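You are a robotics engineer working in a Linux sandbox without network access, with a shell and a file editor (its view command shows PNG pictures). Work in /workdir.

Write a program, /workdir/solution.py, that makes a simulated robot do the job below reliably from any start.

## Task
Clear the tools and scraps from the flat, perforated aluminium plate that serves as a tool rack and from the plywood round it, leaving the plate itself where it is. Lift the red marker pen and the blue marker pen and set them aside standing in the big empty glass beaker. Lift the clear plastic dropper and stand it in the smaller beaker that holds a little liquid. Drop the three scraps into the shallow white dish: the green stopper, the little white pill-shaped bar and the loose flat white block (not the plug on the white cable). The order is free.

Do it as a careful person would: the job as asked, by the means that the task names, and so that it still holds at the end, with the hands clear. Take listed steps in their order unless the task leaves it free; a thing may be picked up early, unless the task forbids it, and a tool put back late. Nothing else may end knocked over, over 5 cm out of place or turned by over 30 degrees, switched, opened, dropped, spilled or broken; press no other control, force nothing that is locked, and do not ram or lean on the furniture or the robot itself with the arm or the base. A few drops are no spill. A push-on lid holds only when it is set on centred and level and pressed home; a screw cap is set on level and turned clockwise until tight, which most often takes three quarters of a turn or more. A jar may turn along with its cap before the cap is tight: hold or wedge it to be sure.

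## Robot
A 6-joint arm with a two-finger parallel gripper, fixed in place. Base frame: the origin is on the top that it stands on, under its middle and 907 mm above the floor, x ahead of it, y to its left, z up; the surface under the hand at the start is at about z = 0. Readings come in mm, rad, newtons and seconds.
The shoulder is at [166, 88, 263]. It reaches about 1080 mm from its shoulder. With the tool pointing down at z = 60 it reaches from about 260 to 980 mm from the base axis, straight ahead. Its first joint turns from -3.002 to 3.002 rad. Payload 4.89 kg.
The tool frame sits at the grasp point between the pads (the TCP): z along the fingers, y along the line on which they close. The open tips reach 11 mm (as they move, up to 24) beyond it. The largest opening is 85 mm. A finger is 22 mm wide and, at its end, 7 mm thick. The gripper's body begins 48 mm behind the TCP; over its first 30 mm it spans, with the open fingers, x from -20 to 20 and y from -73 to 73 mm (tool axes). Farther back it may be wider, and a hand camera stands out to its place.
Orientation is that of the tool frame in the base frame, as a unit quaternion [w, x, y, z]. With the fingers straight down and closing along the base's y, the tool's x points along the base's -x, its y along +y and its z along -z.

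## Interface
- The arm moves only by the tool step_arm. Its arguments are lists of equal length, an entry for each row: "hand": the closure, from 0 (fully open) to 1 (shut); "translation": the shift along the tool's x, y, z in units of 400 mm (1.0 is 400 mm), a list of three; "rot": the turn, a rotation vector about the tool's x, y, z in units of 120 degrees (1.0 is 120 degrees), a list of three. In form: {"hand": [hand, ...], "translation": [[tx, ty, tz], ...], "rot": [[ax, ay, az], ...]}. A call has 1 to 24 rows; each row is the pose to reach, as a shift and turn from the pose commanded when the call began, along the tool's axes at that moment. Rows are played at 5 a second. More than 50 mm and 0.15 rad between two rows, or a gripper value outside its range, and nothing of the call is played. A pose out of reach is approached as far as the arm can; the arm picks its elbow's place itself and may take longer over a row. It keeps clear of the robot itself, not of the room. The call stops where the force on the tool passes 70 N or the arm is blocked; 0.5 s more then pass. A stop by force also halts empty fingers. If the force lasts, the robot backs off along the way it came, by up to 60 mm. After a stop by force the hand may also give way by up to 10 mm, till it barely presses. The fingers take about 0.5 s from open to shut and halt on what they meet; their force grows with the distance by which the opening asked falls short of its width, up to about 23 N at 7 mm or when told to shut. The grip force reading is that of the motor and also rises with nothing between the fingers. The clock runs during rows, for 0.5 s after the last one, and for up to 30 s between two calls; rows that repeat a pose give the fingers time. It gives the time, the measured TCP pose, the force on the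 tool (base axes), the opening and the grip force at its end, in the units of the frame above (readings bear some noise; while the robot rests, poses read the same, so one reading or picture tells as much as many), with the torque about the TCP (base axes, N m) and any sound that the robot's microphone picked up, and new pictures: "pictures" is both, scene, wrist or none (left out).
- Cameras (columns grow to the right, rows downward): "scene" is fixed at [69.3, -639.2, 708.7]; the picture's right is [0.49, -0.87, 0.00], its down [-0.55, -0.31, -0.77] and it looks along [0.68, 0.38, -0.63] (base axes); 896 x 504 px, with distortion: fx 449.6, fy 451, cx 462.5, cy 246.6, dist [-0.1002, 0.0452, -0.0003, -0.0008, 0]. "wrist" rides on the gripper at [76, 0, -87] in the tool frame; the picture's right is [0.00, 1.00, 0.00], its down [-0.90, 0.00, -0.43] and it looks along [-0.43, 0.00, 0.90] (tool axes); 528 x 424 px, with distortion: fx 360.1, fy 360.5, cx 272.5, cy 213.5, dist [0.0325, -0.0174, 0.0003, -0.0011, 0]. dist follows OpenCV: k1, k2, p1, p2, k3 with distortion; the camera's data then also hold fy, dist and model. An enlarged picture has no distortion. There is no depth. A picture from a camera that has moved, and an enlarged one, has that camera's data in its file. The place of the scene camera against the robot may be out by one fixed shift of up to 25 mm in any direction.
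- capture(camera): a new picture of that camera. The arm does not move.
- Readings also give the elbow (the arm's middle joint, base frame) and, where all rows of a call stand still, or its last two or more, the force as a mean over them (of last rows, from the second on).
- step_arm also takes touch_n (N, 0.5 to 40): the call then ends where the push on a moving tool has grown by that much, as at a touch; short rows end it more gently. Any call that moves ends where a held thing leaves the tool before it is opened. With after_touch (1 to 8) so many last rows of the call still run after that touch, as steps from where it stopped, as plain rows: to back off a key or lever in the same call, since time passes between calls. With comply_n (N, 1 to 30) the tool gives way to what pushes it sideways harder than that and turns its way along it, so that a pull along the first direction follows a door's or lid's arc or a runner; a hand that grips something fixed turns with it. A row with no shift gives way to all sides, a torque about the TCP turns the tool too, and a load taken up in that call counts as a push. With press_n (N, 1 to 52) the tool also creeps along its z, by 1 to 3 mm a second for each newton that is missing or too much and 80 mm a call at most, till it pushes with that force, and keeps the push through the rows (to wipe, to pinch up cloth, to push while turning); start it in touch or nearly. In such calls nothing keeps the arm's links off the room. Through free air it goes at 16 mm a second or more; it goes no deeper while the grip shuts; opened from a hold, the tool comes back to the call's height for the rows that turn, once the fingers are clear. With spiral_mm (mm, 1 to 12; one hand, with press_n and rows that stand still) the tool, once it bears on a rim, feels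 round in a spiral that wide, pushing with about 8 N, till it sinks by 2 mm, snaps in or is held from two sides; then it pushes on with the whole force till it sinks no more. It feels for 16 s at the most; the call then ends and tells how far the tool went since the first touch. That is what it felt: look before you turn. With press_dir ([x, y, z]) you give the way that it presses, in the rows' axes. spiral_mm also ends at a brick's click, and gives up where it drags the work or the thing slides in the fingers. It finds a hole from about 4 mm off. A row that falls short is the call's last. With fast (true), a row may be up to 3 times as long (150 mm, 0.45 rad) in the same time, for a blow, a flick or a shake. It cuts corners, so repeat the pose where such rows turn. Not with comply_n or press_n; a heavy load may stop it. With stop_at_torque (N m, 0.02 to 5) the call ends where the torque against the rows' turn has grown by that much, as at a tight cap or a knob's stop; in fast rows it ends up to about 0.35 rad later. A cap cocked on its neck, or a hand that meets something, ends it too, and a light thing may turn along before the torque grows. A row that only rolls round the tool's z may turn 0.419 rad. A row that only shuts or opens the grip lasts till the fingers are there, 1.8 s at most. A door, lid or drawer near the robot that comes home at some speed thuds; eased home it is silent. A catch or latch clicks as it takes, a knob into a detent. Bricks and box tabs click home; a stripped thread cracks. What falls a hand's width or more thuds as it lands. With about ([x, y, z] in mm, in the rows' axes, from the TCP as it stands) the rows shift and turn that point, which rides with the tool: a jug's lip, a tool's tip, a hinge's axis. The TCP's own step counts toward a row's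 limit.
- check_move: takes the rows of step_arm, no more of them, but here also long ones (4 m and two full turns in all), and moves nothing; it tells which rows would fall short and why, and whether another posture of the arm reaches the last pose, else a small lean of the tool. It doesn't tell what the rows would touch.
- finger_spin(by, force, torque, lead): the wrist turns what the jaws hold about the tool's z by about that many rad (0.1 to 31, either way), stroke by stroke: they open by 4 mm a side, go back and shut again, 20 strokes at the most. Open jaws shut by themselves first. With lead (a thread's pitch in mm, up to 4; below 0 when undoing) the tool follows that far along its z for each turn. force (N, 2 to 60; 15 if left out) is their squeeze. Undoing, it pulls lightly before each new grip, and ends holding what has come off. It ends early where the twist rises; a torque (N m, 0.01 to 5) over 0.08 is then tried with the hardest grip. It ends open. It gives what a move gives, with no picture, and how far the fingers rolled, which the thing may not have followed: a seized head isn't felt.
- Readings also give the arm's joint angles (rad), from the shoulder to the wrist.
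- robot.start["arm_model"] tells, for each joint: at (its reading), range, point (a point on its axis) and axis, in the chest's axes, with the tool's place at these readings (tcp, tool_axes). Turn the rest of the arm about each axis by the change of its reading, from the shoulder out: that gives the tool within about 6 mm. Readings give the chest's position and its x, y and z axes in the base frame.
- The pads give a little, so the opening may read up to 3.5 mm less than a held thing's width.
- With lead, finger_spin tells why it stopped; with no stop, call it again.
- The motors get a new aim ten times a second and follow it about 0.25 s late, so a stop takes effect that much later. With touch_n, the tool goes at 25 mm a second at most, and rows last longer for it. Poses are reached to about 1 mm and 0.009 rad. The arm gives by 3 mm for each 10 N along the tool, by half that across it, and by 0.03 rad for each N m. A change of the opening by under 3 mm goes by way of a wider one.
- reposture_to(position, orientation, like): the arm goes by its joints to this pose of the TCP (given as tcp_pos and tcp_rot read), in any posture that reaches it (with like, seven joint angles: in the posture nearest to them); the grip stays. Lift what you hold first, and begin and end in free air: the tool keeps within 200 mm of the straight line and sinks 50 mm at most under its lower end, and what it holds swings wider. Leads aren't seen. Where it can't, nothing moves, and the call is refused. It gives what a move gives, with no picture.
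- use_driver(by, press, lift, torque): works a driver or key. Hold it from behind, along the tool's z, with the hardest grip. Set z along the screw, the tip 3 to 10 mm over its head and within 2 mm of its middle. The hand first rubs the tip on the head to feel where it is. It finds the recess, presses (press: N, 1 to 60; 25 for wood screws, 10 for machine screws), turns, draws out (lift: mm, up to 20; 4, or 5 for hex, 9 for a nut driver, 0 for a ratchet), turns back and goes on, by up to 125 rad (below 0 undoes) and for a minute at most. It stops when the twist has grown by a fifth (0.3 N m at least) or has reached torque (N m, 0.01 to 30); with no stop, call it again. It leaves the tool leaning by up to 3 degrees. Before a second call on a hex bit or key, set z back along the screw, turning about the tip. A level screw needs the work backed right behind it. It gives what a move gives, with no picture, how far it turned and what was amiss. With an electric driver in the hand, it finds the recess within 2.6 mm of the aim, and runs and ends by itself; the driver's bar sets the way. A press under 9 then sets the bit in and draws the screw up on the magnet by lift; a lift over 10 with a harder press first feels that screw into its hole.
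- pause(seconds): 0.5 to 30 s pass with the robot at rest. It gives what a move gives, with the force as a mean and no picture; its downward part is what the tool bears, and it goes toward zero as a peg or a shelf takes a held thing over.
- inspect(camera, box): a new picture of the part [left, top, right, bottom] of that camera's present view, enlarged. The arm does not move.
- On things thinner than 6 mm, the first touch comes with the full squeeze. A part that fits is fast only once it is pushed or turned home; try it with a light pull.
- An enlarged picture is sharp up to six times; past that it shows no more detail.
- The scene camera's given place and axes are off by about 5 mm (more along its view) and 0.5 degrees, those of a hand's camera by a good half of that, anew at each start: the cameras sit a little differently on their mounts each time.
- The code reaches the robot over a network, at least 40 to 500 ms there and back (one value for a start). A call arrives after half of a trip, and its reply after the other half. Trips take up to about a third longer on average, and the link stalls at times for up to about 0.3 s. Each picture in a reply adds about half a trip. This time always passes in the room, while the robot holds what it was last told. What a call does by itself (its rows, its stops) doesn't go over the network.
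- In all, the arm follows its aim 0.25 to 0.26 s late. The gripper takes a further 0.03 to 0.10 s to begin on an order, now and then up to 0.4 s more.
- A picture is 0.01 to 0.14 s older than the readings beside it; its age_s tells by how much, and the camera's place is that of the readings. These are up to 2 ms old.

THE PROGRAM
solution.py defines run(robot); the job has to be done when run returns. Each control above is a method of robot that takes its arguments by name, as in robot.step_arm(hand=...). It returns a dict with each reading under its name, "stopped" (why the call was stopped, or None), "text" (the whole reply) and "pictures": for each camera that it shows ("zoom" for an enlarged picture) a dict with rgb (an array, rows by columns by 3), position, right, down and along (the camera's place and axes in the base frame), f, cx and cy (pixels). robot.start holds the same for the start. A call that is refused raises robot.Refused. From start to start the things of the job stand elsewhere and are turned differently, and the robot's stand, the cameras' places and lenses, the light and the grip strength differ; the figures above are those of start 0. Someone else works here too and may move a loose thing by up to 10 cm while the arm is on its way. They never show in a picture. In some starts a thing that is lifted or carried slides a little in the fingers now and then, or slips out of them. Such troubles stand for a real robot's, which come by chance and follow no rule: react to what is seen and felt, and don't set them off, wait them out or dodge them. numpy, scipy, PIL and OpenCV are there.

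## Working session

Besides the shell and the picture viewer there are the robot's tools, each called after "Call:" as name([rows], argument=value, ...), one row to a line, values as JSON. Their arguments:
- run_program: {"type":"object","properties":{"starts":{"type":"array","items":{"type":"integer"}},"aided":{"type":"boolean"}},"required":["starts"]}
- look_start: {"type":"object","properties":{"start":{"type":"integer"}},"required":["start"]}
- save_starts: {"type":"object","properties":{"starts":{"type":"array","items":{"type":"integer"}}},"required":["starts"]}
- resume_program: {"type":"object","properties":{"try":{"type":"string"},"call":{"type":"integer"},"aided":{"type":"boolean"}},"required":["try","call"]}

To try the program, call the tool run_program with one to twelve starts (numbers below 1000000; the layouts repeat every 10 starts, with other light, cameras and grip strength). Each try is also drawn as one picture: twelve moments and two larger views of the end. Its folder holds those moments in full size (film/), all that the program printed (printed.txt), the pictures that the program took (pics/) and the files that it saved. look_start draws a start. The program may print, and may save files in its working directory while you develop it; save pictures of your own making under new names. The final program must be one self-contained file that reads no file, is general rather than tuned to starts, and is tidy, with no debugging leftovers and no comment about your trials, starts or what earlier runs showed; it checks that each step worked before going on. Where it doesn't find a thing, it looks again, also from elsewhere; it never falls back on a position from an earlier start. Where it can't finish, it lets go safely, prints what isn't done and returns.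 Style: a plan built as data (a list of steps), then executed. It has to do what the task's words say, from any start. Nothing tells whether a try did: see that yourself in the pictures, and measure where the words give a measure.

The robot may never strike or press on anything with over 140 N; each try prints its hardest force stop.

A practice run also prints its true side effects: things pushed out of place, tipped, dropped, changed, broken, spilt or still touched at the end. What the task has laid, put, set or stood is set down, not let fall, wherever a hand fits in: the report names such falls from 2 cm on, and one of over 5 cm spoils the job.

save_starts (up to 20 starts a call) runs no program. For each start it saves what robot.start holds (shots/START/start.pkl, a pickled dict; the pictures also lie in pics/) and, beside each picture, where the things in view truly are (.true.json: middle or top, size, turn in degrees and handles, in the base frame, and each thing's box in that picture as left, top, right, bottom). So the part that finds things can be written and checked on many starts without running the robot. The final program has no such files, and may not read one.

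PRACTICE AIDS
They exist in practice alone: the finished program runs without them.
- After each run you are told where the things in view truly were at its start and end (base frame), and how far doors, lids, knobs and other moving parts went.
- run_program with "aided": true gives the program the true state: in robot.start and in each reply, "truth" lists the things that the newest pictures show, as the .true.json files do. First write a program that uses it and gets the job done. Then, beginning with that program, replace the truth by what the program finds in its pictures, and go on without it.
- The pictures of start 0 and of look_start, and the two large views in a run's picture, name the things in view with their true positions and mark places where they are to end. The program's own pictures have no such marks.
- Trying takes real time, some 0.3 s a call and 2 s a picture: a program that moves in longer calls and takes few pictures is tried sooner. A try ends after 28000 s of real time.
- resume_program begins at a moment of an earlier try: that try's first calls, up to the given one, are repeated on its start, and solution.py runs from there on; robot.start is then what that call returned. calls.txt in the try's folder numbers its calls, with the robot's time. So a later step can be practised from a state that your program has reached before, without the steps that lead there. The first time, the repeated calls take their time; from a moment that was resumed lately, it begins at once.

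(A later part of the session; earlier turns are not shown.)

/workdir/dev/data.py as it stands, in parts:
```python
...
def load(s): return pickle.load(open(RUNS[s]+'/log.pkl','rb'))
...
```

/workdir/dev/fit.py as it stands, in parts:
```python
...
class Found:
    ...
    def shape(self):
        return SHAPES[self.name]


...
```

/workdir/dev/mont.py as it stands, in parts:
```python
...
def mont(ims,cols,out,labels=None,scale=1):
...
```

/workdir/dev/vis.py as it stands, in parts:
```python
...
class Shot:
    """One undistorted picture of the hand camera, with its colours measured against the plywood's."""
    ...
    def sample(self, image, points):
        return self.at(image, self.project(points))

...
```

```bash
cd /workdir; cat dev/fit.py
```

```text
from vis import *
from collections import namedtuple
from dataclasses import dataclass, field

RANDOM = np.random.default_rng(0)

Clue = namedtuple("Clue", "layer points normals weight drop")


def patch(layer, along, across=(0,), z=0.0, weight=1.0):
    """Places where the layer has to be high."""
    points = np.array([(u, v, z) for u in along for v in across], float)
    return Clue(layer, points, None, weight, 0.0)


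def edge(layer, points, normals, weight=1.0, drop=0.0):
    """Places on an outline, where the layer has to fall toward the outside."""
    points = np.array(points, float)
    return Clue(layer, points, np.broadcast_to(np.array(normals, float), points.shape), weight, drop)


def flanks(layer, along, radius, z=0.0, weight=1.0, drop=0.0):
    along, radius = np.broadcast_arrays(along, radius)
    return [edge(layer, [(u, side * r, z) for u, r in zip(along, radius)], (0, side, 0), weight, drop) for side in (1, -1)]


def butt(layer, at, across, z=0.0, weight=1.0, drop=0.0):
    return edge(layer, [(at, v, z) for v in across], (np.sign(at), 0, 0), weight, drop)


def circle(radius, z=0.0, first=0.0, last=2 * np.pi, count=12):
    return heading(np.linspace(first, last, count, endpoint=False)) * radius + UP * z


@dataclass
class Shape:
    size: tuple
    clues: list
    key: tuple
    levels: tuple
    headings: np.ndarray
    round: bool = False
    least: float = 0.55
    profile: tuple = ()


def pen_shape(colour):
    clues = [patch(colour, (-60, -50, -40, -28), (-4, 4)), patch(colour, (63,), (-4, 0, 4)),
             patch("white", (-12, 0, 8, 36, 44, 54), (-3, 3)),
             *flanks(colour, (-60, -50, -40, -30, -24), 8.7, weight=0.5), *flanks(colour, (62, 65), 8.0, weight=0.5),
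             *flanks("bright", (-12, 0, 12, 24, 36, 48), 7.8, weight=0.25),
             butt(colour, -67.5, (-3, 0, 3), weight=0.5), butt(colour, 67.5, (-4, 0, 4), weight=0.5),
             edge(colour, [(-20.8, v, 6) for v in (-4, 0, 4)], (1, 0, 0), 0.5),
             edge(colour, [(59.2, v, 6) for v in (-4, 0, 4)], (-1, 0, 0), 0.5)]
    return Shape((135, 17.5, 17.5), clues, (colour, -44, 4), (9, 21), np.arange(0, 360, 5), True,
                 profile=((-67.5, -21, -20, 67.5), (9, 9, 8.3, 8.3)))


def dropper_shape():
    profile = (-77.5, -70, -38, -28, 35, 77.5), (3, 6.4, 6.4, 3.6, 3.6, 1.8)
    def sides(*along):
        return flanks("grey", along, np.interp(along, *profile), weight=0.6)
    clues = [patch("veil", (-68, -60, -52, -44), (-3.5, 3.5)), patch("veil", (-25, -12, 0, 12, 25, 40, 55)),
             *sides(-68, -60, -52, -44, -39), *sides(-26, -18, -8, 4, 16, 28, 42, 56, 68),
             butt("grey", -76, (-1, 1), weight=0.6)]
    return Shape((155, 12.7, 12.7), clues, ("veil", -55, 2.5), (7, 17), np.arange(0, 360, 2.5), True, profile=profile)


def bar_shape():
    clues = [patch("white", (-8, -4, 4, 8), (-1.5, 1.5)), *flanks("bright", (-7, -3.5, 0, 3.5, 7), 4.0),
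             butt("bright", -12.2, (-1.2, 0, 1.2)), butt("bright", 12.2, (-1.2, 0, 1.2))]
    return Shape((25, 8.5, 8.5), clues, ("white", 0, 1.5), (4.3, 16.3), np.arange(0, 180, 15), True,
                 profile=((-12.5, 12.5), (4.3, 4.3)))


def box_shape(inside, outline, length, width, height, drop):
    along, across, top = np.linspace(-0.36, 0.36, 5) * length, np.linspace(-0.28, 0.28, 3) * width, height / 2
    clues = [patch(inside, along, across, top), *flanks(outline, along, width / 2, top, drop=drop),
             butt(outline, -length / 2, across, top, drop=drop), butt(outline, length / 2, across, top, drop=drop)]
    return Shape((length, width, height), clues, (inside, 0, width / 2 - 3.5), (top, top + 12), np.arange(0, 180, 12))


def dish_shape():
    arcs = [circle(66.5, 9.5, a, a + np.pi / 2, 8) for a in np.arange(4) * np.pi / 2]
    clues = [Clue("white", np.vstack([circle(30), circle(52)]), None, 2, 0.0)]
    clues += [edge("bright", arc, unit(arc * [1, 1, 0])) for arc in arcs]
    return Shape((135, 135, 19), clues, ("white", 0, 45), (9.5,), np.zeros(1))


def beaker_shape(radius, height):
    top = height / 2
    arcs = [circle(radius - 1, top - 1, a, a + np.pi / 2, 9) for a in np.arange(4) * np.pi / 2]
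    clues = [Clue("near line", arc, None, 0.5, 0.0) for arc in arcs] + [Clue("line", np.vstack(arcs), None, 1, 0.0)]
    clues += [Clue("wood", circle(radius + 12, -top, count=16), None, 1, 0.0), Clue("wood", circle(radius + 7, top, count=16), None, 0.5, 0.0)]
    return Shape((2 * radius, 2 * radius, height), clues, None, (top,), np.zeros(1), least=0.4)


SHAPES = {
    "red pen": pen_shape("red"),
    "blue pen": pen_shape("blue"),
    "dropper": dropper_shape(),
    "stopper": box_shape("green", "green", 23, 12.5, 19, 13),
    "bar": bar_shape(),
    "block": box_shape("white", "bright", 40, 20, 8, 0),
    "dish": dish_shape(),
    "big beaker": beaker_shape(35.3, 95),
    "small beaker": beaker_shape(28, 73),
}


def laid_out(shape, clue, poses, shot):
    """The clue's points and outward normals in the room, for each pose (middle and long axis), as a shot sees them."""
    centre, axis = poses[:, :3], unit(poses[:, 3:6])
    across = unit(np.cross(shot.eye - centre if shape.round else UP, axis))
    frame = np.stack([axis, across, np.cross(axis, across)], 1)
    points = centre[:, None] + clue.points @ frame
    if clue.normals is None:
        return points, None
    normals = clue.normals @ frame
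    if clue.drop:
        points[..., 2] -= clue.drop * (((shot.eye - points) * normals).sum(-1) > 0)
    return points, normals


def agreement(shape, poses, shots, spans=(1.2, 3.0), detail=False):
    """How well the pictures bear out each pose of a shape, from 0 to 1."""
    parts = []
    for clue in shape.clues:
        total, count = 0.2 * UNSEEN, 0.2
        for shot in shots:
            layer, (points, normals) = shot.layer(clue.layer), laid_out(shape, clue, poses, shot)
            if normals is None:
                value, seen = np.moveaxis(shot.sample(layer, points), -1, 0)
            else:
                value, seen = 0, 1
                for span in spans:
                    inner, outer = (shot.sample(layer, points + normals * s) for s in (-span, span))
                    value = value + np.tanh(1.5 * (inner[..., 0] - outer[..., 0])) / len(spans)
                    seen = np.minimum(seen, np.minimum(inner[..., 1], outer[..., 1]))
            total, count = total + value * (seen > 0.99), count + (seen > 0.99)
        parts.append((total / count).mean(1).clip(0.04, None))
    if detail: return np.array(parts).T
    return np.exp(np.average(np.log(parts), 0, [clue.weight for clue in shape.clues]))

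UNSEEN = 0.35


def trace_edges(shape, pose, shots, slack, rounds=3):
    """Fits the outline to the sharpest edges near it. Returns the pose and the share of the outline that lies on edges."""
    start, steps = np.append(pose, 0.0), np.arange(-3, 3.1, 0.25)
    slack, state = np.append(np.maximum(slack, 1e-4), 0.25), np.append(pose, 0.0)
    outline = [(shot, clue) for shot in shots for clue in shape.clues if clue.normals is not None]
    for window in (2.5, 1.5, 1.0)[:rounds]:
        marks, weights, seen = [], [], []
        for shot, clue in outline:
            points, normals = (a[0] for a in laid_out(shape, clue, state[None], shot))
            profile = shot.sample(shot.layer(clue.layer), points[:, None] + normals[:, None] * steps[:, None])
            fall = (profile[:, :-4, 0] - profile[:, 4:, 0]).clip(0)
            peak = steps[2:-2][(fall * np.exp(-0.5 * (steps[2:-2] / window) ** 2)).argmax(1)]
            near = fall ** 3 * (abs(steps[2:-2] - peak[:, None]) < 1.1) + 1e-9
            pixel = shot.project(points + normals * (near @ steps[2:-2] / near.sum(1))[:, None])
            way = shot.project(points + normals) - shot.project(points)
            marks.append((pixel, way / (way ** 2).sum(1, keepdims=True)))
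            seen.append(profile[..., 1].min(1) > 0.99)
            weights.append(ramp(np.cbrt(near.max(1)), 0.08, 0.25) * seen[-1])
        weights = np.concatenate(weights)

        def misfits(states):
            return np.hstack([((shot.project(laid_out(shape, clue, states, shot)[0]) - pixel) * way).sum(-1)
                              for (shot, clue), (pixel, way) in zip(outline, marks)]) + states[:, 6:]
        for _ in range(4):
            found = misfits(state + np.vstack([np.zeros(7), np.diag(slack * 0.01)]))
            slopes = (found[1:] - found[0]) / 0.01
            weighted = slopes * weights / (0.4 ** 2 + found[0] ** 2) / 3
            state = state - slack * np.linalg.solve(weighted @ slopes.T + np.eye(7), weighted @ found[0] + (state - start) / slack)
    on_edge = weights * np.exp(-0.5 * ((found[0] - state[6]) / 0.6) ** 2)
    shares, first = {}, 0
    for (_, clue), visible in zip(outline, seen):
        shares.setdefault(id(clue), []).extend(on_edge[first:first + len(visible)][visible])
        first += len(visible)
    trace_edges.growth = state[6]
    return state[:6], np.mean([np.mean(share) for share in shares.values() if share] or [0])


def climb(score, start, spread, rounds=9, tries=120):
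    """Random search that narrows round its best guesses."""
    best, value, scatter = np.array(start, float), -np.inf, np.diag(np.square(spread))
    for _ in range(rounds):
        guesses = RANDOM.multivariate_normal(best, scatter, tries, method="eigh")
        guesses[0] = best
        values = score(guesses)
        elite = guesses[np.argsort(-values)[:tries // 8]]
        scatter = 0.25 * scatter + 0.75 * (elite - best).T @ (elite - best) / len(elite)
        best = elite.mean(0)
    return best, score(best[None])[0]


@dataclass
class Found:
    name: str
    centre: np.ndarray
    axis: np.ndarray
    score: float

    @property
    def shape(self):
        return SHAPES[self.name]


def refine(found, shots, reach=3.0, rise=True):
    shape = found.shape
    lying = len(shape.levels) > 1
    swing = 2.5 * reach / shape.size[0] * lying
    spread = [reach, reach, 3.0 * rise * lying, swing * 0.7, swing * 0.7, 0.06 * rise * (shape.size[0] > 100) * lying]
    pose, score = climb(lambda poses: agreement(shape, poses, shots), [*found.centre, *found.axis], spread)
    sharp = 1.0
    if shape.key and score > 0.3:
        pose, sharp = trace_edges(shape, pose, shots, np.array(spread) * 2)
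    f = Found(found.name, pose[:3], unit(pose[3:]), score); f.sharp=sharp; f.growth=getattr(trace_edges,'growth',0)
    return f


def search(name, shots, area, keep=4, allowed=None):
    """The best places for the named thing within an area (x0, y0, x1, y1), best first."""
    shape = SHAPES[name]
    layer, offset, radius = shape.key or (None, 0, 0)
    pitch = 2.5 if shape.size[1] < 100 else 5
    grid = np.stack(np.meshgrid(np.arange(area[0], area[2], pitch), np.arange(area[1], area[3], pitch), shape.levels), -1).reshape(-1, 3)
    if allowed is not None:
        grid = grid[allowed(grid)]
    if layer:
        top = UP * (0 if shape.round else shape.size[2] / 2)
        core = sum(shot.sample(shot.layer(layer), grid + top).prod(1, keepdims=True) for shot in shots)
        grid = grid[core[:, 0] > 0.5]
        if not len(grid): return []
        def share(ring):
            found = np.array([shot.sample(shot.layer(layer), grid[:, None] + top + ring) for shot in shots])
            return found.prod(-1).sum(0) / (found[..., 1].sum(0) + 0.2)
        merit = share(circle(radius, count=8)).mean(1) - 0.7 * share(circle(max(1.2 * shape.size[1], 12) if radius < 30 else 80, count=12)).mean(1)
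        grid = grid[np.argsort(-merit)[:30000 // len(shape.headings)]]
    else:
        ring = circle(shape.size[0] / 2 - 1, shape.size[2] / 2 - 1, count=10)
        found = sum(shot.sample(shot.layer("near line"), grid[:, None] + ring) for shot in shots).sum(1)
        wood = sum(shot.sample(shot.layer("wood"), grid[:, None] + 1.4 * ring * [1, 1, -0.7]) for shot in shots).sum(1)
        grid = grid[np.argsort(-found[:, 0] * wood[:, 0] / (found[:, 1] + 5) / (wood[:, 1] + 5))[:3000]]
    axes = np.tile(heading(np.radians(shape.headings)), (len(grid), 1))
    poses = np.hstack([np.repeat(grid, len(shape.headings), 0) - offset * axes, axes])
    scores = np.concatenate([agreement(shape, part, shots, (3.5,)) for part in np.array_split(poses, len(poses) // 3000 + 1)])
    results = []
    for _ in range(keep):
        if scores.max() < 0.15:
            break
        best = poses[scores.argmax()]
        results.append(refine(Found(name, best[:3], best[3:], 0), shots))
        scores[np.linalg.norm(poses[:, :2] - best[:2], axis=1) < 15] = 0
    return sorted(results, key=lambda found: -found.score)
```

```bash
cd /workdir; cat dev/hm.py; cat dev/data.py; cat dev/mont.py; cat solution.py; cat dev/t_hm2.py; cat dev/t_fit.py
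```

```text
from vis import *

def smooth_costs(cost, small=0.35, large=2.5):
    """Semi-global matching: sums the costs along rows and columns, with penalties for steps in height."""
    total = np.zeros_like(cost)
    for volume, out in ((cost, total), (cost.transpose(1, 0, 2), total.transpose(1, 0, 2))):
        for order in (range(len(volume)), range(len(volume) - 1, -1, -1)):
            run = np.zeros_like(volume[0])
            for i in order:
                best = np.minimum(run, large)
                best[:, 1:] = np.minimum(best[:, 1:], run[:, :-1] + small)
                best[:, :-1] = np.minimum(best[:, :-1], run[:, 1:] + small)
                run = volume[i] + best
                run -= run.min(1, keepdims=True)
                out[i] += run
    return total


def heights_seen(shot, others, levels):
    """The height of what each pixel shows; NaN where no level fits, as beyond the bench's edge."""
    rows, cols = shot.open.shape
    corners = np.float32([[0, 0], [cols, 0], [cols, rows / 2], [0, rows / 2]])

    def local(image):
        return cv2.blur(image, (5, 5))
    mean = local(shot.light)
    spread = local(shot.light ** 2) - mean ** 2
    noise = 4 * np.percentile(spread[shot.open > 0], 15) + 1e-5
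    sources = [np.dstack([other.light, other.yellow, other.open]) for other in others]
    cost = np.full((rows, cols, len(levels) + 1), 0.47, np.float32)
    for k, z in enumerate(levels):
        parts = []
        for other, source in zip(others, sources):
            mapping = cv2.getPerspectiveTransform(corners, np.float32(other.project(shot.on_level(corners, z))))
            light, yellow, seen = cv2.split(cv2.warpPerspective(source, mapping, (cols, rows), flags=cv2.INTER_LINEAR | cv2.WARP_INVERSE_MAP))
            middle = local(light)
            both = spread + local(light ** 2) - middle ** 2
            misfit = (both - 2 * (local(light * shot.light) - middle * mean)) / (both + noise)
            misfit = np.minimum(misfit, 1) + np.minimum(3 * abs(yellow - shot.yellow), 0.5)
            parts.append(np.where(seen > 0.99, misfit, 0.5))
        cost[..., k] = 0.35 * np.mean(parts, 0) + 0.65 * np.min(parts, 0) + 0.001 * max(z, 0)
    best = smooth_costs(cost).argmin(2)
    heights = np.append(levels, np.nan).astype(np.float32)[best]
    heights[(shot.open == 0) | ((spread < 4 * noise) & (heights > 35))] = np.nan
    return heights


def point_cloud(shots, levels):
    """Points on the surfaces in view, on which at least two shots agree."""
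    maps = []
    for shot in shots:
        others = sorted(shots, key=lambda other: np.linalg.norm(other.eye - shot.eye))[1:4]
        maps.append(heights_seen(shot, others, levels))
    clouds = []
    for shot, heights in zip(shots, maps):
        v, u = np.nonzero(np.isfinite(heights))
        points = shot.on_level(np.column_stack([u, v]), heights[v, u])
        leeway = 1.4 * np.interp(points[:, 2], levels, np.gradient(levels))
        agreed = np.zeros(len(points), bool)
        for other, theirs in zip(shots, maps):
            if other is not shot:
                z, inside = other.sample(np.dstack([theirs, other.open]), points).T
                agreed |= (inside > 0.99) & (abs(z - points[:, 2]) < leeway)
        clouds.append(points[agreed])
    return np.vstack(clouds)
import pickle,glob,numpy as np
RUNS={int(d.split('start')[-1]):d for d in sorted(glob.glob('/workdir/runs/00[34]_start*'))}
def load(s): return pickle.load(open(RUNS[s]+'/log.pkl','rb'))
KEY={'dropper':'dropper','stopper':'stopper','bar':'stir','block':'spacer','dish':'boat','big beaker':'lab beaker','small beaker':'small beaker','red pen':'pen','blue pen':'pen'}
def true_of(truth,name,near):
    c=[(n,t) for n,t in truth.items() if KEY[name] in n]
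    return min(c,key=lambda x:np.linalg.norm(np.array(x[1]['centre'])-near))
def err(f,t):
    y=np.degrees(np.arctan2(f.axis[1],f.axis[0])); dy=(y-t['yaw']+90)%180-90
    return '%s yaw %5.1f pitch %4.1f'%(np.array2string(f.centre-t['centre'],precision=1,suppress_small=True,floatmode='fixed'),dy,np.degrees(np.arcsin(f.axis[2])))
import sys,cv2,numpy as np
def mont(ims,cols,out,labels=None,scale=1):
    ims=[cv2.imread(i) if isinstance(i,str) else i for i in ims]
    ims=[np.dstack([i]*3) if i.ndim==2 else i for i in ims]
    if scale!=1: ims=[cv2.resize(i,None,fx=scale,fy=scale,interpolation=cv2.INTER_AREA if scale<1 else cv2.INTER_CUBIC) for i in ims]
    h=max(i.shape[0] for i in ims);w=max(i.shape[1] for i in ims)
    rows=-(-len(ims)//cols)
    M=np.zeros((rows*h,cols*w,3),np.uint8)
    for k,i in enumerate(ims):
        i=i.copy()
        if labels: cv2.putText(i,str(labels[k]),(4,16),0,0.55,(0,0,255),2)
        M[k//cols*h:k//cols*h+i.shape[0],k%cols*w:k%cols*w+i.shape[1]]=i
    cv2.imwrite(out,M)
if __name__=='__main__':
    fs=sys.argv[4:]
    mont(fs,int(sys.argv[2]),sys.argv[1],[f.split('/')[-1][:-4] for f in fs],float(sys.argv[3]))
import sys,pickle; sys.path.insert(0,'/workdir/dev')
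from base import *
def run(robot):
    a=Arm(robot); log=[]
    def proj(pic,P):
        d=np.array(P)-pic['position']; return np.array([pic['cx']+pic['f']*(d@pic['right'])/(d@pic['along']),pic['cy']+pic['f']*(d@pic['down'])/(d@pic['along'])])
    def look(eye,target,az,half):
        eye=np.array(eye,float); target=np.array(target,float)
        p,R=camera_pose(eye,target,np.radians(az))
        r=a.swing(p,R,pictures='wrist'); log.append(r)
        u,v=proj(r['pictures']['wrist'],target)
        log.append(robot.inspect(camera='wrist',box=[int(u-half),int(v-half*.8),int(u+half),int(v+half*.8)]))
    look((651,-325,250),(651,-325,9),-40,115)
    look((776,-245,250),(776,-245,7),-45,125)
    look((750,-322,200),(816,-322,10),-13,45)
    look((790,-450,150),(816,-322,10),77,45)
    look((309,-321,300),(309,-321,95),-45,90)
    look((439,-609,270),(439,-609,73),-45,80)
    look((340,-450,200),(439,-609,36),-55,80)
    cam=robot.start['pictures']['scene']
    p=cam['position']+cam['along']*430+cam['right']*150; p[2]=300; 
    az=np.arctan2(*(p-cam['position'])[[1,0]])
    for yaw,h in ((0,0.6),(np.pi/2,0.6)):
        a.closure=h
        z=unit(np.cross(unit(p-cam['position']),heading(az+np.pi/2))); z=z*-np.sign(z[2])
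        x=-unit(p-cam['position']); R=np.column_stack([x,np.cross(z,x),z])@turn([0,0,yaw])
        r=a.swing(p,R,pictures='scene'); log.append(r)
        u,v=proj(cam,p-z*45)
        log.append(robot.inspect(camera='scene',box=[int(u-130),int(v-75),int(u+130),int(v+75)]))
    pickle.dump(log,open('log.pkl','wb'))
from hm import *; from data import *; from mont import *; import time,sys
E=pickle.load(open('E.pkl','rb'))
ims=[]
for s in (0,12,15):
    log,truth=load(s)
    shots=[Shot(r,E[s]) for r in log if r['tag']=='survey']
    t=time.time(); P=point_cloud(shots,np.arange(-3,115,3.0)); print(time.time()-t)
    ij=np.floor((P[:,:2]-[100,-750])/2).astype(int); ok=((ij>=0)&(ij<520)).all(1)
    H=np.full((520,520),-10.); np.maximum.at(H,(ij[ok,0],ij[ok,1]),P[ok,2])
    c=cv2.applyColorMap(np.uint8(np.clip((H+3)/110,0,1)*255),cv2.COLORMAP_TURBO); c[H<-9]=0
    ims.append(c)
mont(ims,3,'m0.png',scale=1.2)
st=pickle.load(open('/workdir/shots/0/start.pkl','rb'))['pictures']['scene']
for u,v in ((490,205),(465,153),(505,222)):
    d=st['along']+st['right']*(u-st['cx'])/st['f']+st['down']*(v-st['cy'])/st['f']; print(st['position']-d*st['position'][2]/d[2])
from fit import *; from data import *; import time,sys
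E=pickle.load(open('E.pkl','rb'))
np.set_printoptions(precision=2,suppress=True,linewidth=170)
names=sys.argv[1].split(',') if len(sys.argv)>1 else SHAPES
for name in names:
  print(name)
  for s in list(RUNS)[:int(sys.argv[2])]:
    log,truth=load(s)
    shots=[Shot(r,E[s]) for r in log if r['tag'] in('survey',)]
    t=time.time(); res=search(name,shots,(150,-720,1020,0)); t=time.time()-t
    if not res: print(s,'none'); continue
    f=res[0]; n,tr=true_of(truth,name,f.centre)
    others=[r for r in res if np.linalg.norm(r.centre-f.centre)>15]
    close=[Shot(r,E[s]) for r in log if r['tag']==n]
    line='%3d %.2f %.2f %s next %s'%(s,f.score,f.sharp,err(f,tr),'%.2f %.2f'%(others[0].score,others[0].sharp) if others else '')
    if close:
        g=refine(f,close); line+=' | %.2f %.2f g%.2f %s'%(g.score,g.sharp,g.growth,err(g,tr))
        if others and name=='bar':
            o=refine(others[0],close); line+=' o %.2f %.2f'%(o.score,o.sharp)
    print(line)
```

View /workdir/start0/pics/000_scene.png

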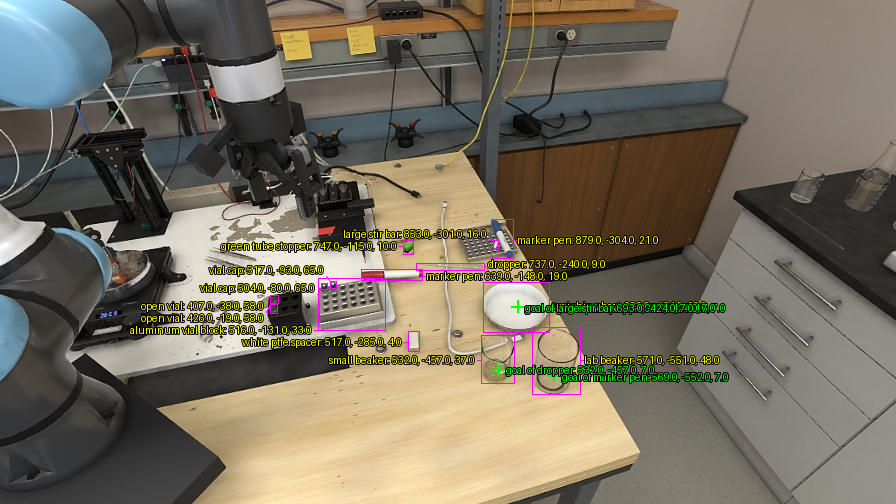

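```bash
cd /workdir; ls runs runs/004_start12 runs/004_start12/pics | head -80; python -c "
import pickle
log,truth=pickle.load(open('runs/004_start12/log.pkl','rb'))
for k,v in truth.items(): print(k,v)
print([r['tag'] for r in log])
print({k:(v if k not in('pictures','truth','arm_model') else '...') for k,v in log[1].items()})
"
```

```text
runs:
002_start0
003_start0
003_start1
004_start12
004_start13
004_start14
004_start15
004_start16
004_start17
004_start18
004_start19
005_start13

runs/004_start12:
calls.txt
film
film.png
log.pkl
pics
printed.txt
solution.py

runs/004_start12/pics:
000_scene.json
000_scene.png
000_wrist.json
000_wrist.png
001_wrist.json
001_wrist.png
002_wrist.json
002_wrist.png
004_wrist.json
004_wrist.png
006_wrist.json
006_wrist.png
007_wrist.json
007_wrist.png
011_wrist.json
011_wrist.png
014_wrist.json
014_wrist.png
017_wrist.json
017_wrist.png
018_wrist.json
018_wrist.png
019_wrist.json
019_wrist.png
021_wrist.json
021_wrist.png
022_wrist.json
022_wrist.png
023_wrist.json
023_wrist.png
024_wrist.json
024_wrist.png
026_wrist.json
026_wrist.png
027_wrist.json
027_wrist.png
028_wrist.json
028_wrist.png
030_wrist.json
030_wrist.png
031_wrist.json
031_wrist.png
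032_wrist.json
032_wrist.png
033_wrist.json
033_wrist.png
035_wrist.json
035_wrist.png
036_wrist.json
036_wrist.png
037_wrist.json
037_wrist.png
038_wrist.json
038_wrist.png
040_wrist.json
040_wrist.png
marker pen[(848.0, -205.0, 21.0)] {'name': 'marker pen', 'centre': [848.0, -205.0, 21.0], 'size': [135.0, 20.0, 18.0], 'yaw': 45.0, 'tilt': 0, 'foot_top_z': [12.0, 30.0]}
lab beaker {'name': 'lab beaker', 'centre': [272.0, -318.0, 48.0], 'size': [75.0, 71.0, 95.0], 'yaw': 92.0, 'tilt': 0, 'foot_top_z': [0.0, 95.0]}
marker pen[(824.0, -336.0, 9.0)] {'name': 'marker pen', 'centre': [824.0, -336.0, 9.0], 'size': [135.0, 20.0, 18.0], 'yaw': -102.0, 'tilt': 0, 'foot_top_z': [0.0, 18.0]}
dropper {'name': 'dropper', 'centre': [811.0, -210.0, 7.0], 'size': [155.0, 13.0, 14.0], 'yaw': 45.0, 'tilt': 0, 'foot_top_z': [0.0, 14.0]}
small beaker {'name': 'small beaker', 'centre': [450.0, -572.0, 37.0], 'size': [57.0, 56.0, 73.0], 'yaw': -56.0, 'tilt': 0, 'foot_top_z': [0.0, 73.0]}
green tube stopper {'name': 'green tube stopper', 'centre': [887.0, -224.0, 22.0], 'size': [14.0, 24.0, 19.0], 'yaw': -27.0, 'tilt': 0, 'foot_top_z': [12.0, 31.0]}
weighing boat {'name': 'weighing boat', 'centre': [728.0, -389.0, 10.0], 'size': [136.0, 133.0, 19.0], 'yaw': -45.0, 'tilt': 0, 'foot_top_z': [0.0, 19.0]}
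white ptfe spacer {'name': 'white ptfe spacer', 'centre': [697.0, -198.0, 4.0], 'size': [40.0, 20.0, 8.0], 'yaw': -122.0, 'tilt': 0, 'foot_top_z': [0.0, 8.0]}
large stir bar {'name': 'large stir bar', 'centre': [971.0, -244.0, 4.0], 'size': [25.0, 9.0, 9.0], 'yaw': -146.0, 'tilt': 0, 'foot_top_z': [0.0, 9.0]}
white data connector {'name': 'white data connector', 'centre': [659.0, -427.0, 4.0], 'size': [28.0, 12.0, 7.0], 'yaw': -40.0, 'tilt': 0, 'foot_top_z': [0.0, 7.0]}
white data cable {'name': 'white data cable', 'centre': [731.0, -237.0, 6.0], 'corners': [[961.0, -77.0, 15.0], [961.0, -77.0, 15.0], [569.0, -337.0, 3.0], [645.0, -416.0, 3.0]], 'top_z': 17.0}
aluminum well plate {'name': 'aluminum well plate', 'centre': [888.0, -244.0, 6.0], 'size': [128.0, 86.0, 12.0], 'yaw': -45.0, 'tilt': 0, 'foot_top_z': [0.0, 12.0]}
screw {'name': 'screw', 'centre': [796.0, -168.0, 5.0], 'size': [11.0, 9.0, 9.0], 'yaw': -25.0, 'tilt': 0, 'foot_top_z': [0.0, 9.0]}
vial cap {'name': 'vial cap', 'centre': [552.0, -58.0, 65.0], 'size': [13.0, 12.0, 6.0], 'yaw': -45.0, 'tilt': 0, 'foot_top_z': [61.0, 68.0]}
aluminum vial block {'name': 'aluminum vial block', 'centre': [552.0, -96.0, 33.0], 'size': [128.0, 86.0, 40.0], 'yaw': -45.0, 'tilt': 0, 'foot_top_z': [13.0, 53.0]}
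sample vial {'name': 'sample vial', 'centre': [539.0, -45.0, 49.0], 'size': [12.0, 12.0, 32.0], 'yaw': -45.0, 'tilt': 0, 'foot_top_z': [33.0, 65.0]}
open vial {'name': 'open vial', 'centre': [461.0, 16.0, 58.0], 'size': [12.0, 12.0, 32.0], 'yaw': -45.0, 'tilt': 0, 'foot_top_z': [42.0, 74.0]}
black power connector {'name': 'black power connector', 'centre': [979.0, 26.0, 18.0], 'size': [34.0, 14.0, 11.0], 'yaw': -102.0, 'tilt': 0, 'foot_top_z': [12.0, 23.0]}
solvent vial {'name': 'solvent vial', 'centre': [824.0, 147.0, 67.0], 'size': [28.0, 28.0, 94.0], 'yaw': -45.0, 'tilt': 90, 'foot_top_z': [52.0, 82.0]}
needle sampling tool {'name': 'needle sampling tool', 'centre': [758.0, 133.0, 54.0], 'size': [236.0, 390.0, 83.0], 'yaw': -45.0, 'tilt': 0, 'foot_top_z': [13.0, 96.0]}
solvent vial cap {'name': 'solvent vial cap', 'centre': [829.0, 151.0, 67.0], 'size': [27.0, 27.0, 89.0], 'yaw': -45.0, 'tilt': 90, 'foot_top_z': [52.0, 81.0]}
['start', 'survey', 'survey', 'survey', 'survey', 'survey', 'survey', 'survey', 'lab beaker', 'small beaker', 'white ptfe spacer', 'white ptfe spacer', 'white ptfe spacer', 'dropper', 'dropper', 'dropper', 'marker pen[(824.0, -336.0, 9.0)]', 'marker pen[(824.0, -336.0, 9.0)]', 'marker pen[(824.0, -336.0, 9.0)]', 'marker pen[(848.0, -205.0, 21.0)]', 'marker pen[(848.0, -205.0, 21.0)]', 'marker pen[(848.0, -205.0, 21.0)]', 'green tube stopper', 'green tube stopper', 'green tube stopper', 'large stir bar', 'large stir bar', 'large stir bar']
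{'stopped': None, 'text': "clock: 2.4\ntcp_pos: [366.5, -427.7, 350.2]\ntcp_rot: [-0.076, 0.455, 0.886, 0.049]\ncontact_force: [-0.4, 0.6, -0.7]\nmoment: [0.0, 0.0, 0.01]\nfinger_gap: 85.1\nfinger_force: 0.1\njoint angles: [-1.194, 0.166, 0.0, 1.6, 1.588, 1.597, -0.243]\nelbow: [90.4, -60.9, 682.4]\njoints allow a turn about the tool's z of: [3.316, -2.793]\nchest position: [0.1, -0.1, 262.9]\nchest axes: [[1.0, 0.0001, 0.0], [-0.0001, 1.0, 0.0], [0.0, 0.0, 1.0]]", 'clock': 2.4, 'tcp_pos': [366.5, -427.7, 350.2], 'tcp_rot': [-0.076, 0.455, 0.886, 0.049], 'contact_force': [-0.4, 0.6, -0.7], 'moment': [0.0, 0.0, 0.01], 'finger_gap': 85.1, 'finger_force': 0.1, 'joint angles': [-1.194, 0.166, 0.0, 1.6, 1.588, 1.597, -0.243], 'elbow': [90.4, -60.9, 682.4], "joints allow a turn about the tool's z of": [3.316, -2.793], 'chest position': [0.1, -0.1, 262.9], 'chest axes': [[1.0, 0.0001, 0.0], [-0.0001, 1.0, 0.0], [0.0, 0.0, 1.0]], 'truth': '...', 'pictures': '...', 'tag': 'survey'}
```

```bash
cd /workdir/dev; cat > t_top.py <<'E'
from vis import *; from data import *; from mont import *
E=pickle.load(open('E.pkl','rb'))
ims=[]
for s in sorted(RUNS,key=lambda s:s%10):
    log,truth=load(s)
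    shots=[Shot(r,E[s]) for r in log if r['tag']=='survey']
    xs=np.arange(1080,180,-1.5); ys=np.arange(40,-700,-1.5)
    G=np.stack(np.meshgrid(xs,ys,[5.0],indexing='ij'),-1)[:,:,0]
    best=np.full(G.shape[:2],1e9); im=np.zeros(G.shape)
    for sh in shots:
        v=sh.sample(sh.open,G); c=sh.sample(sh.rgb,G); d=np.linalg.norm(G[...,:2]-sh.eye[:2],axis=-1)
        m=(v>.99)&(d<best); best[m]=d[m]; im[m]=c[m]
    ims.append(np.uint8(im.clip(0,255))[...,::-1])
mont(ims[:6],3,'m0.png',list(range(6))); mont(ims[6:],3,'m1.png',list(range(6,10)))
E
python t_top.py
```

```text
(no output)
```

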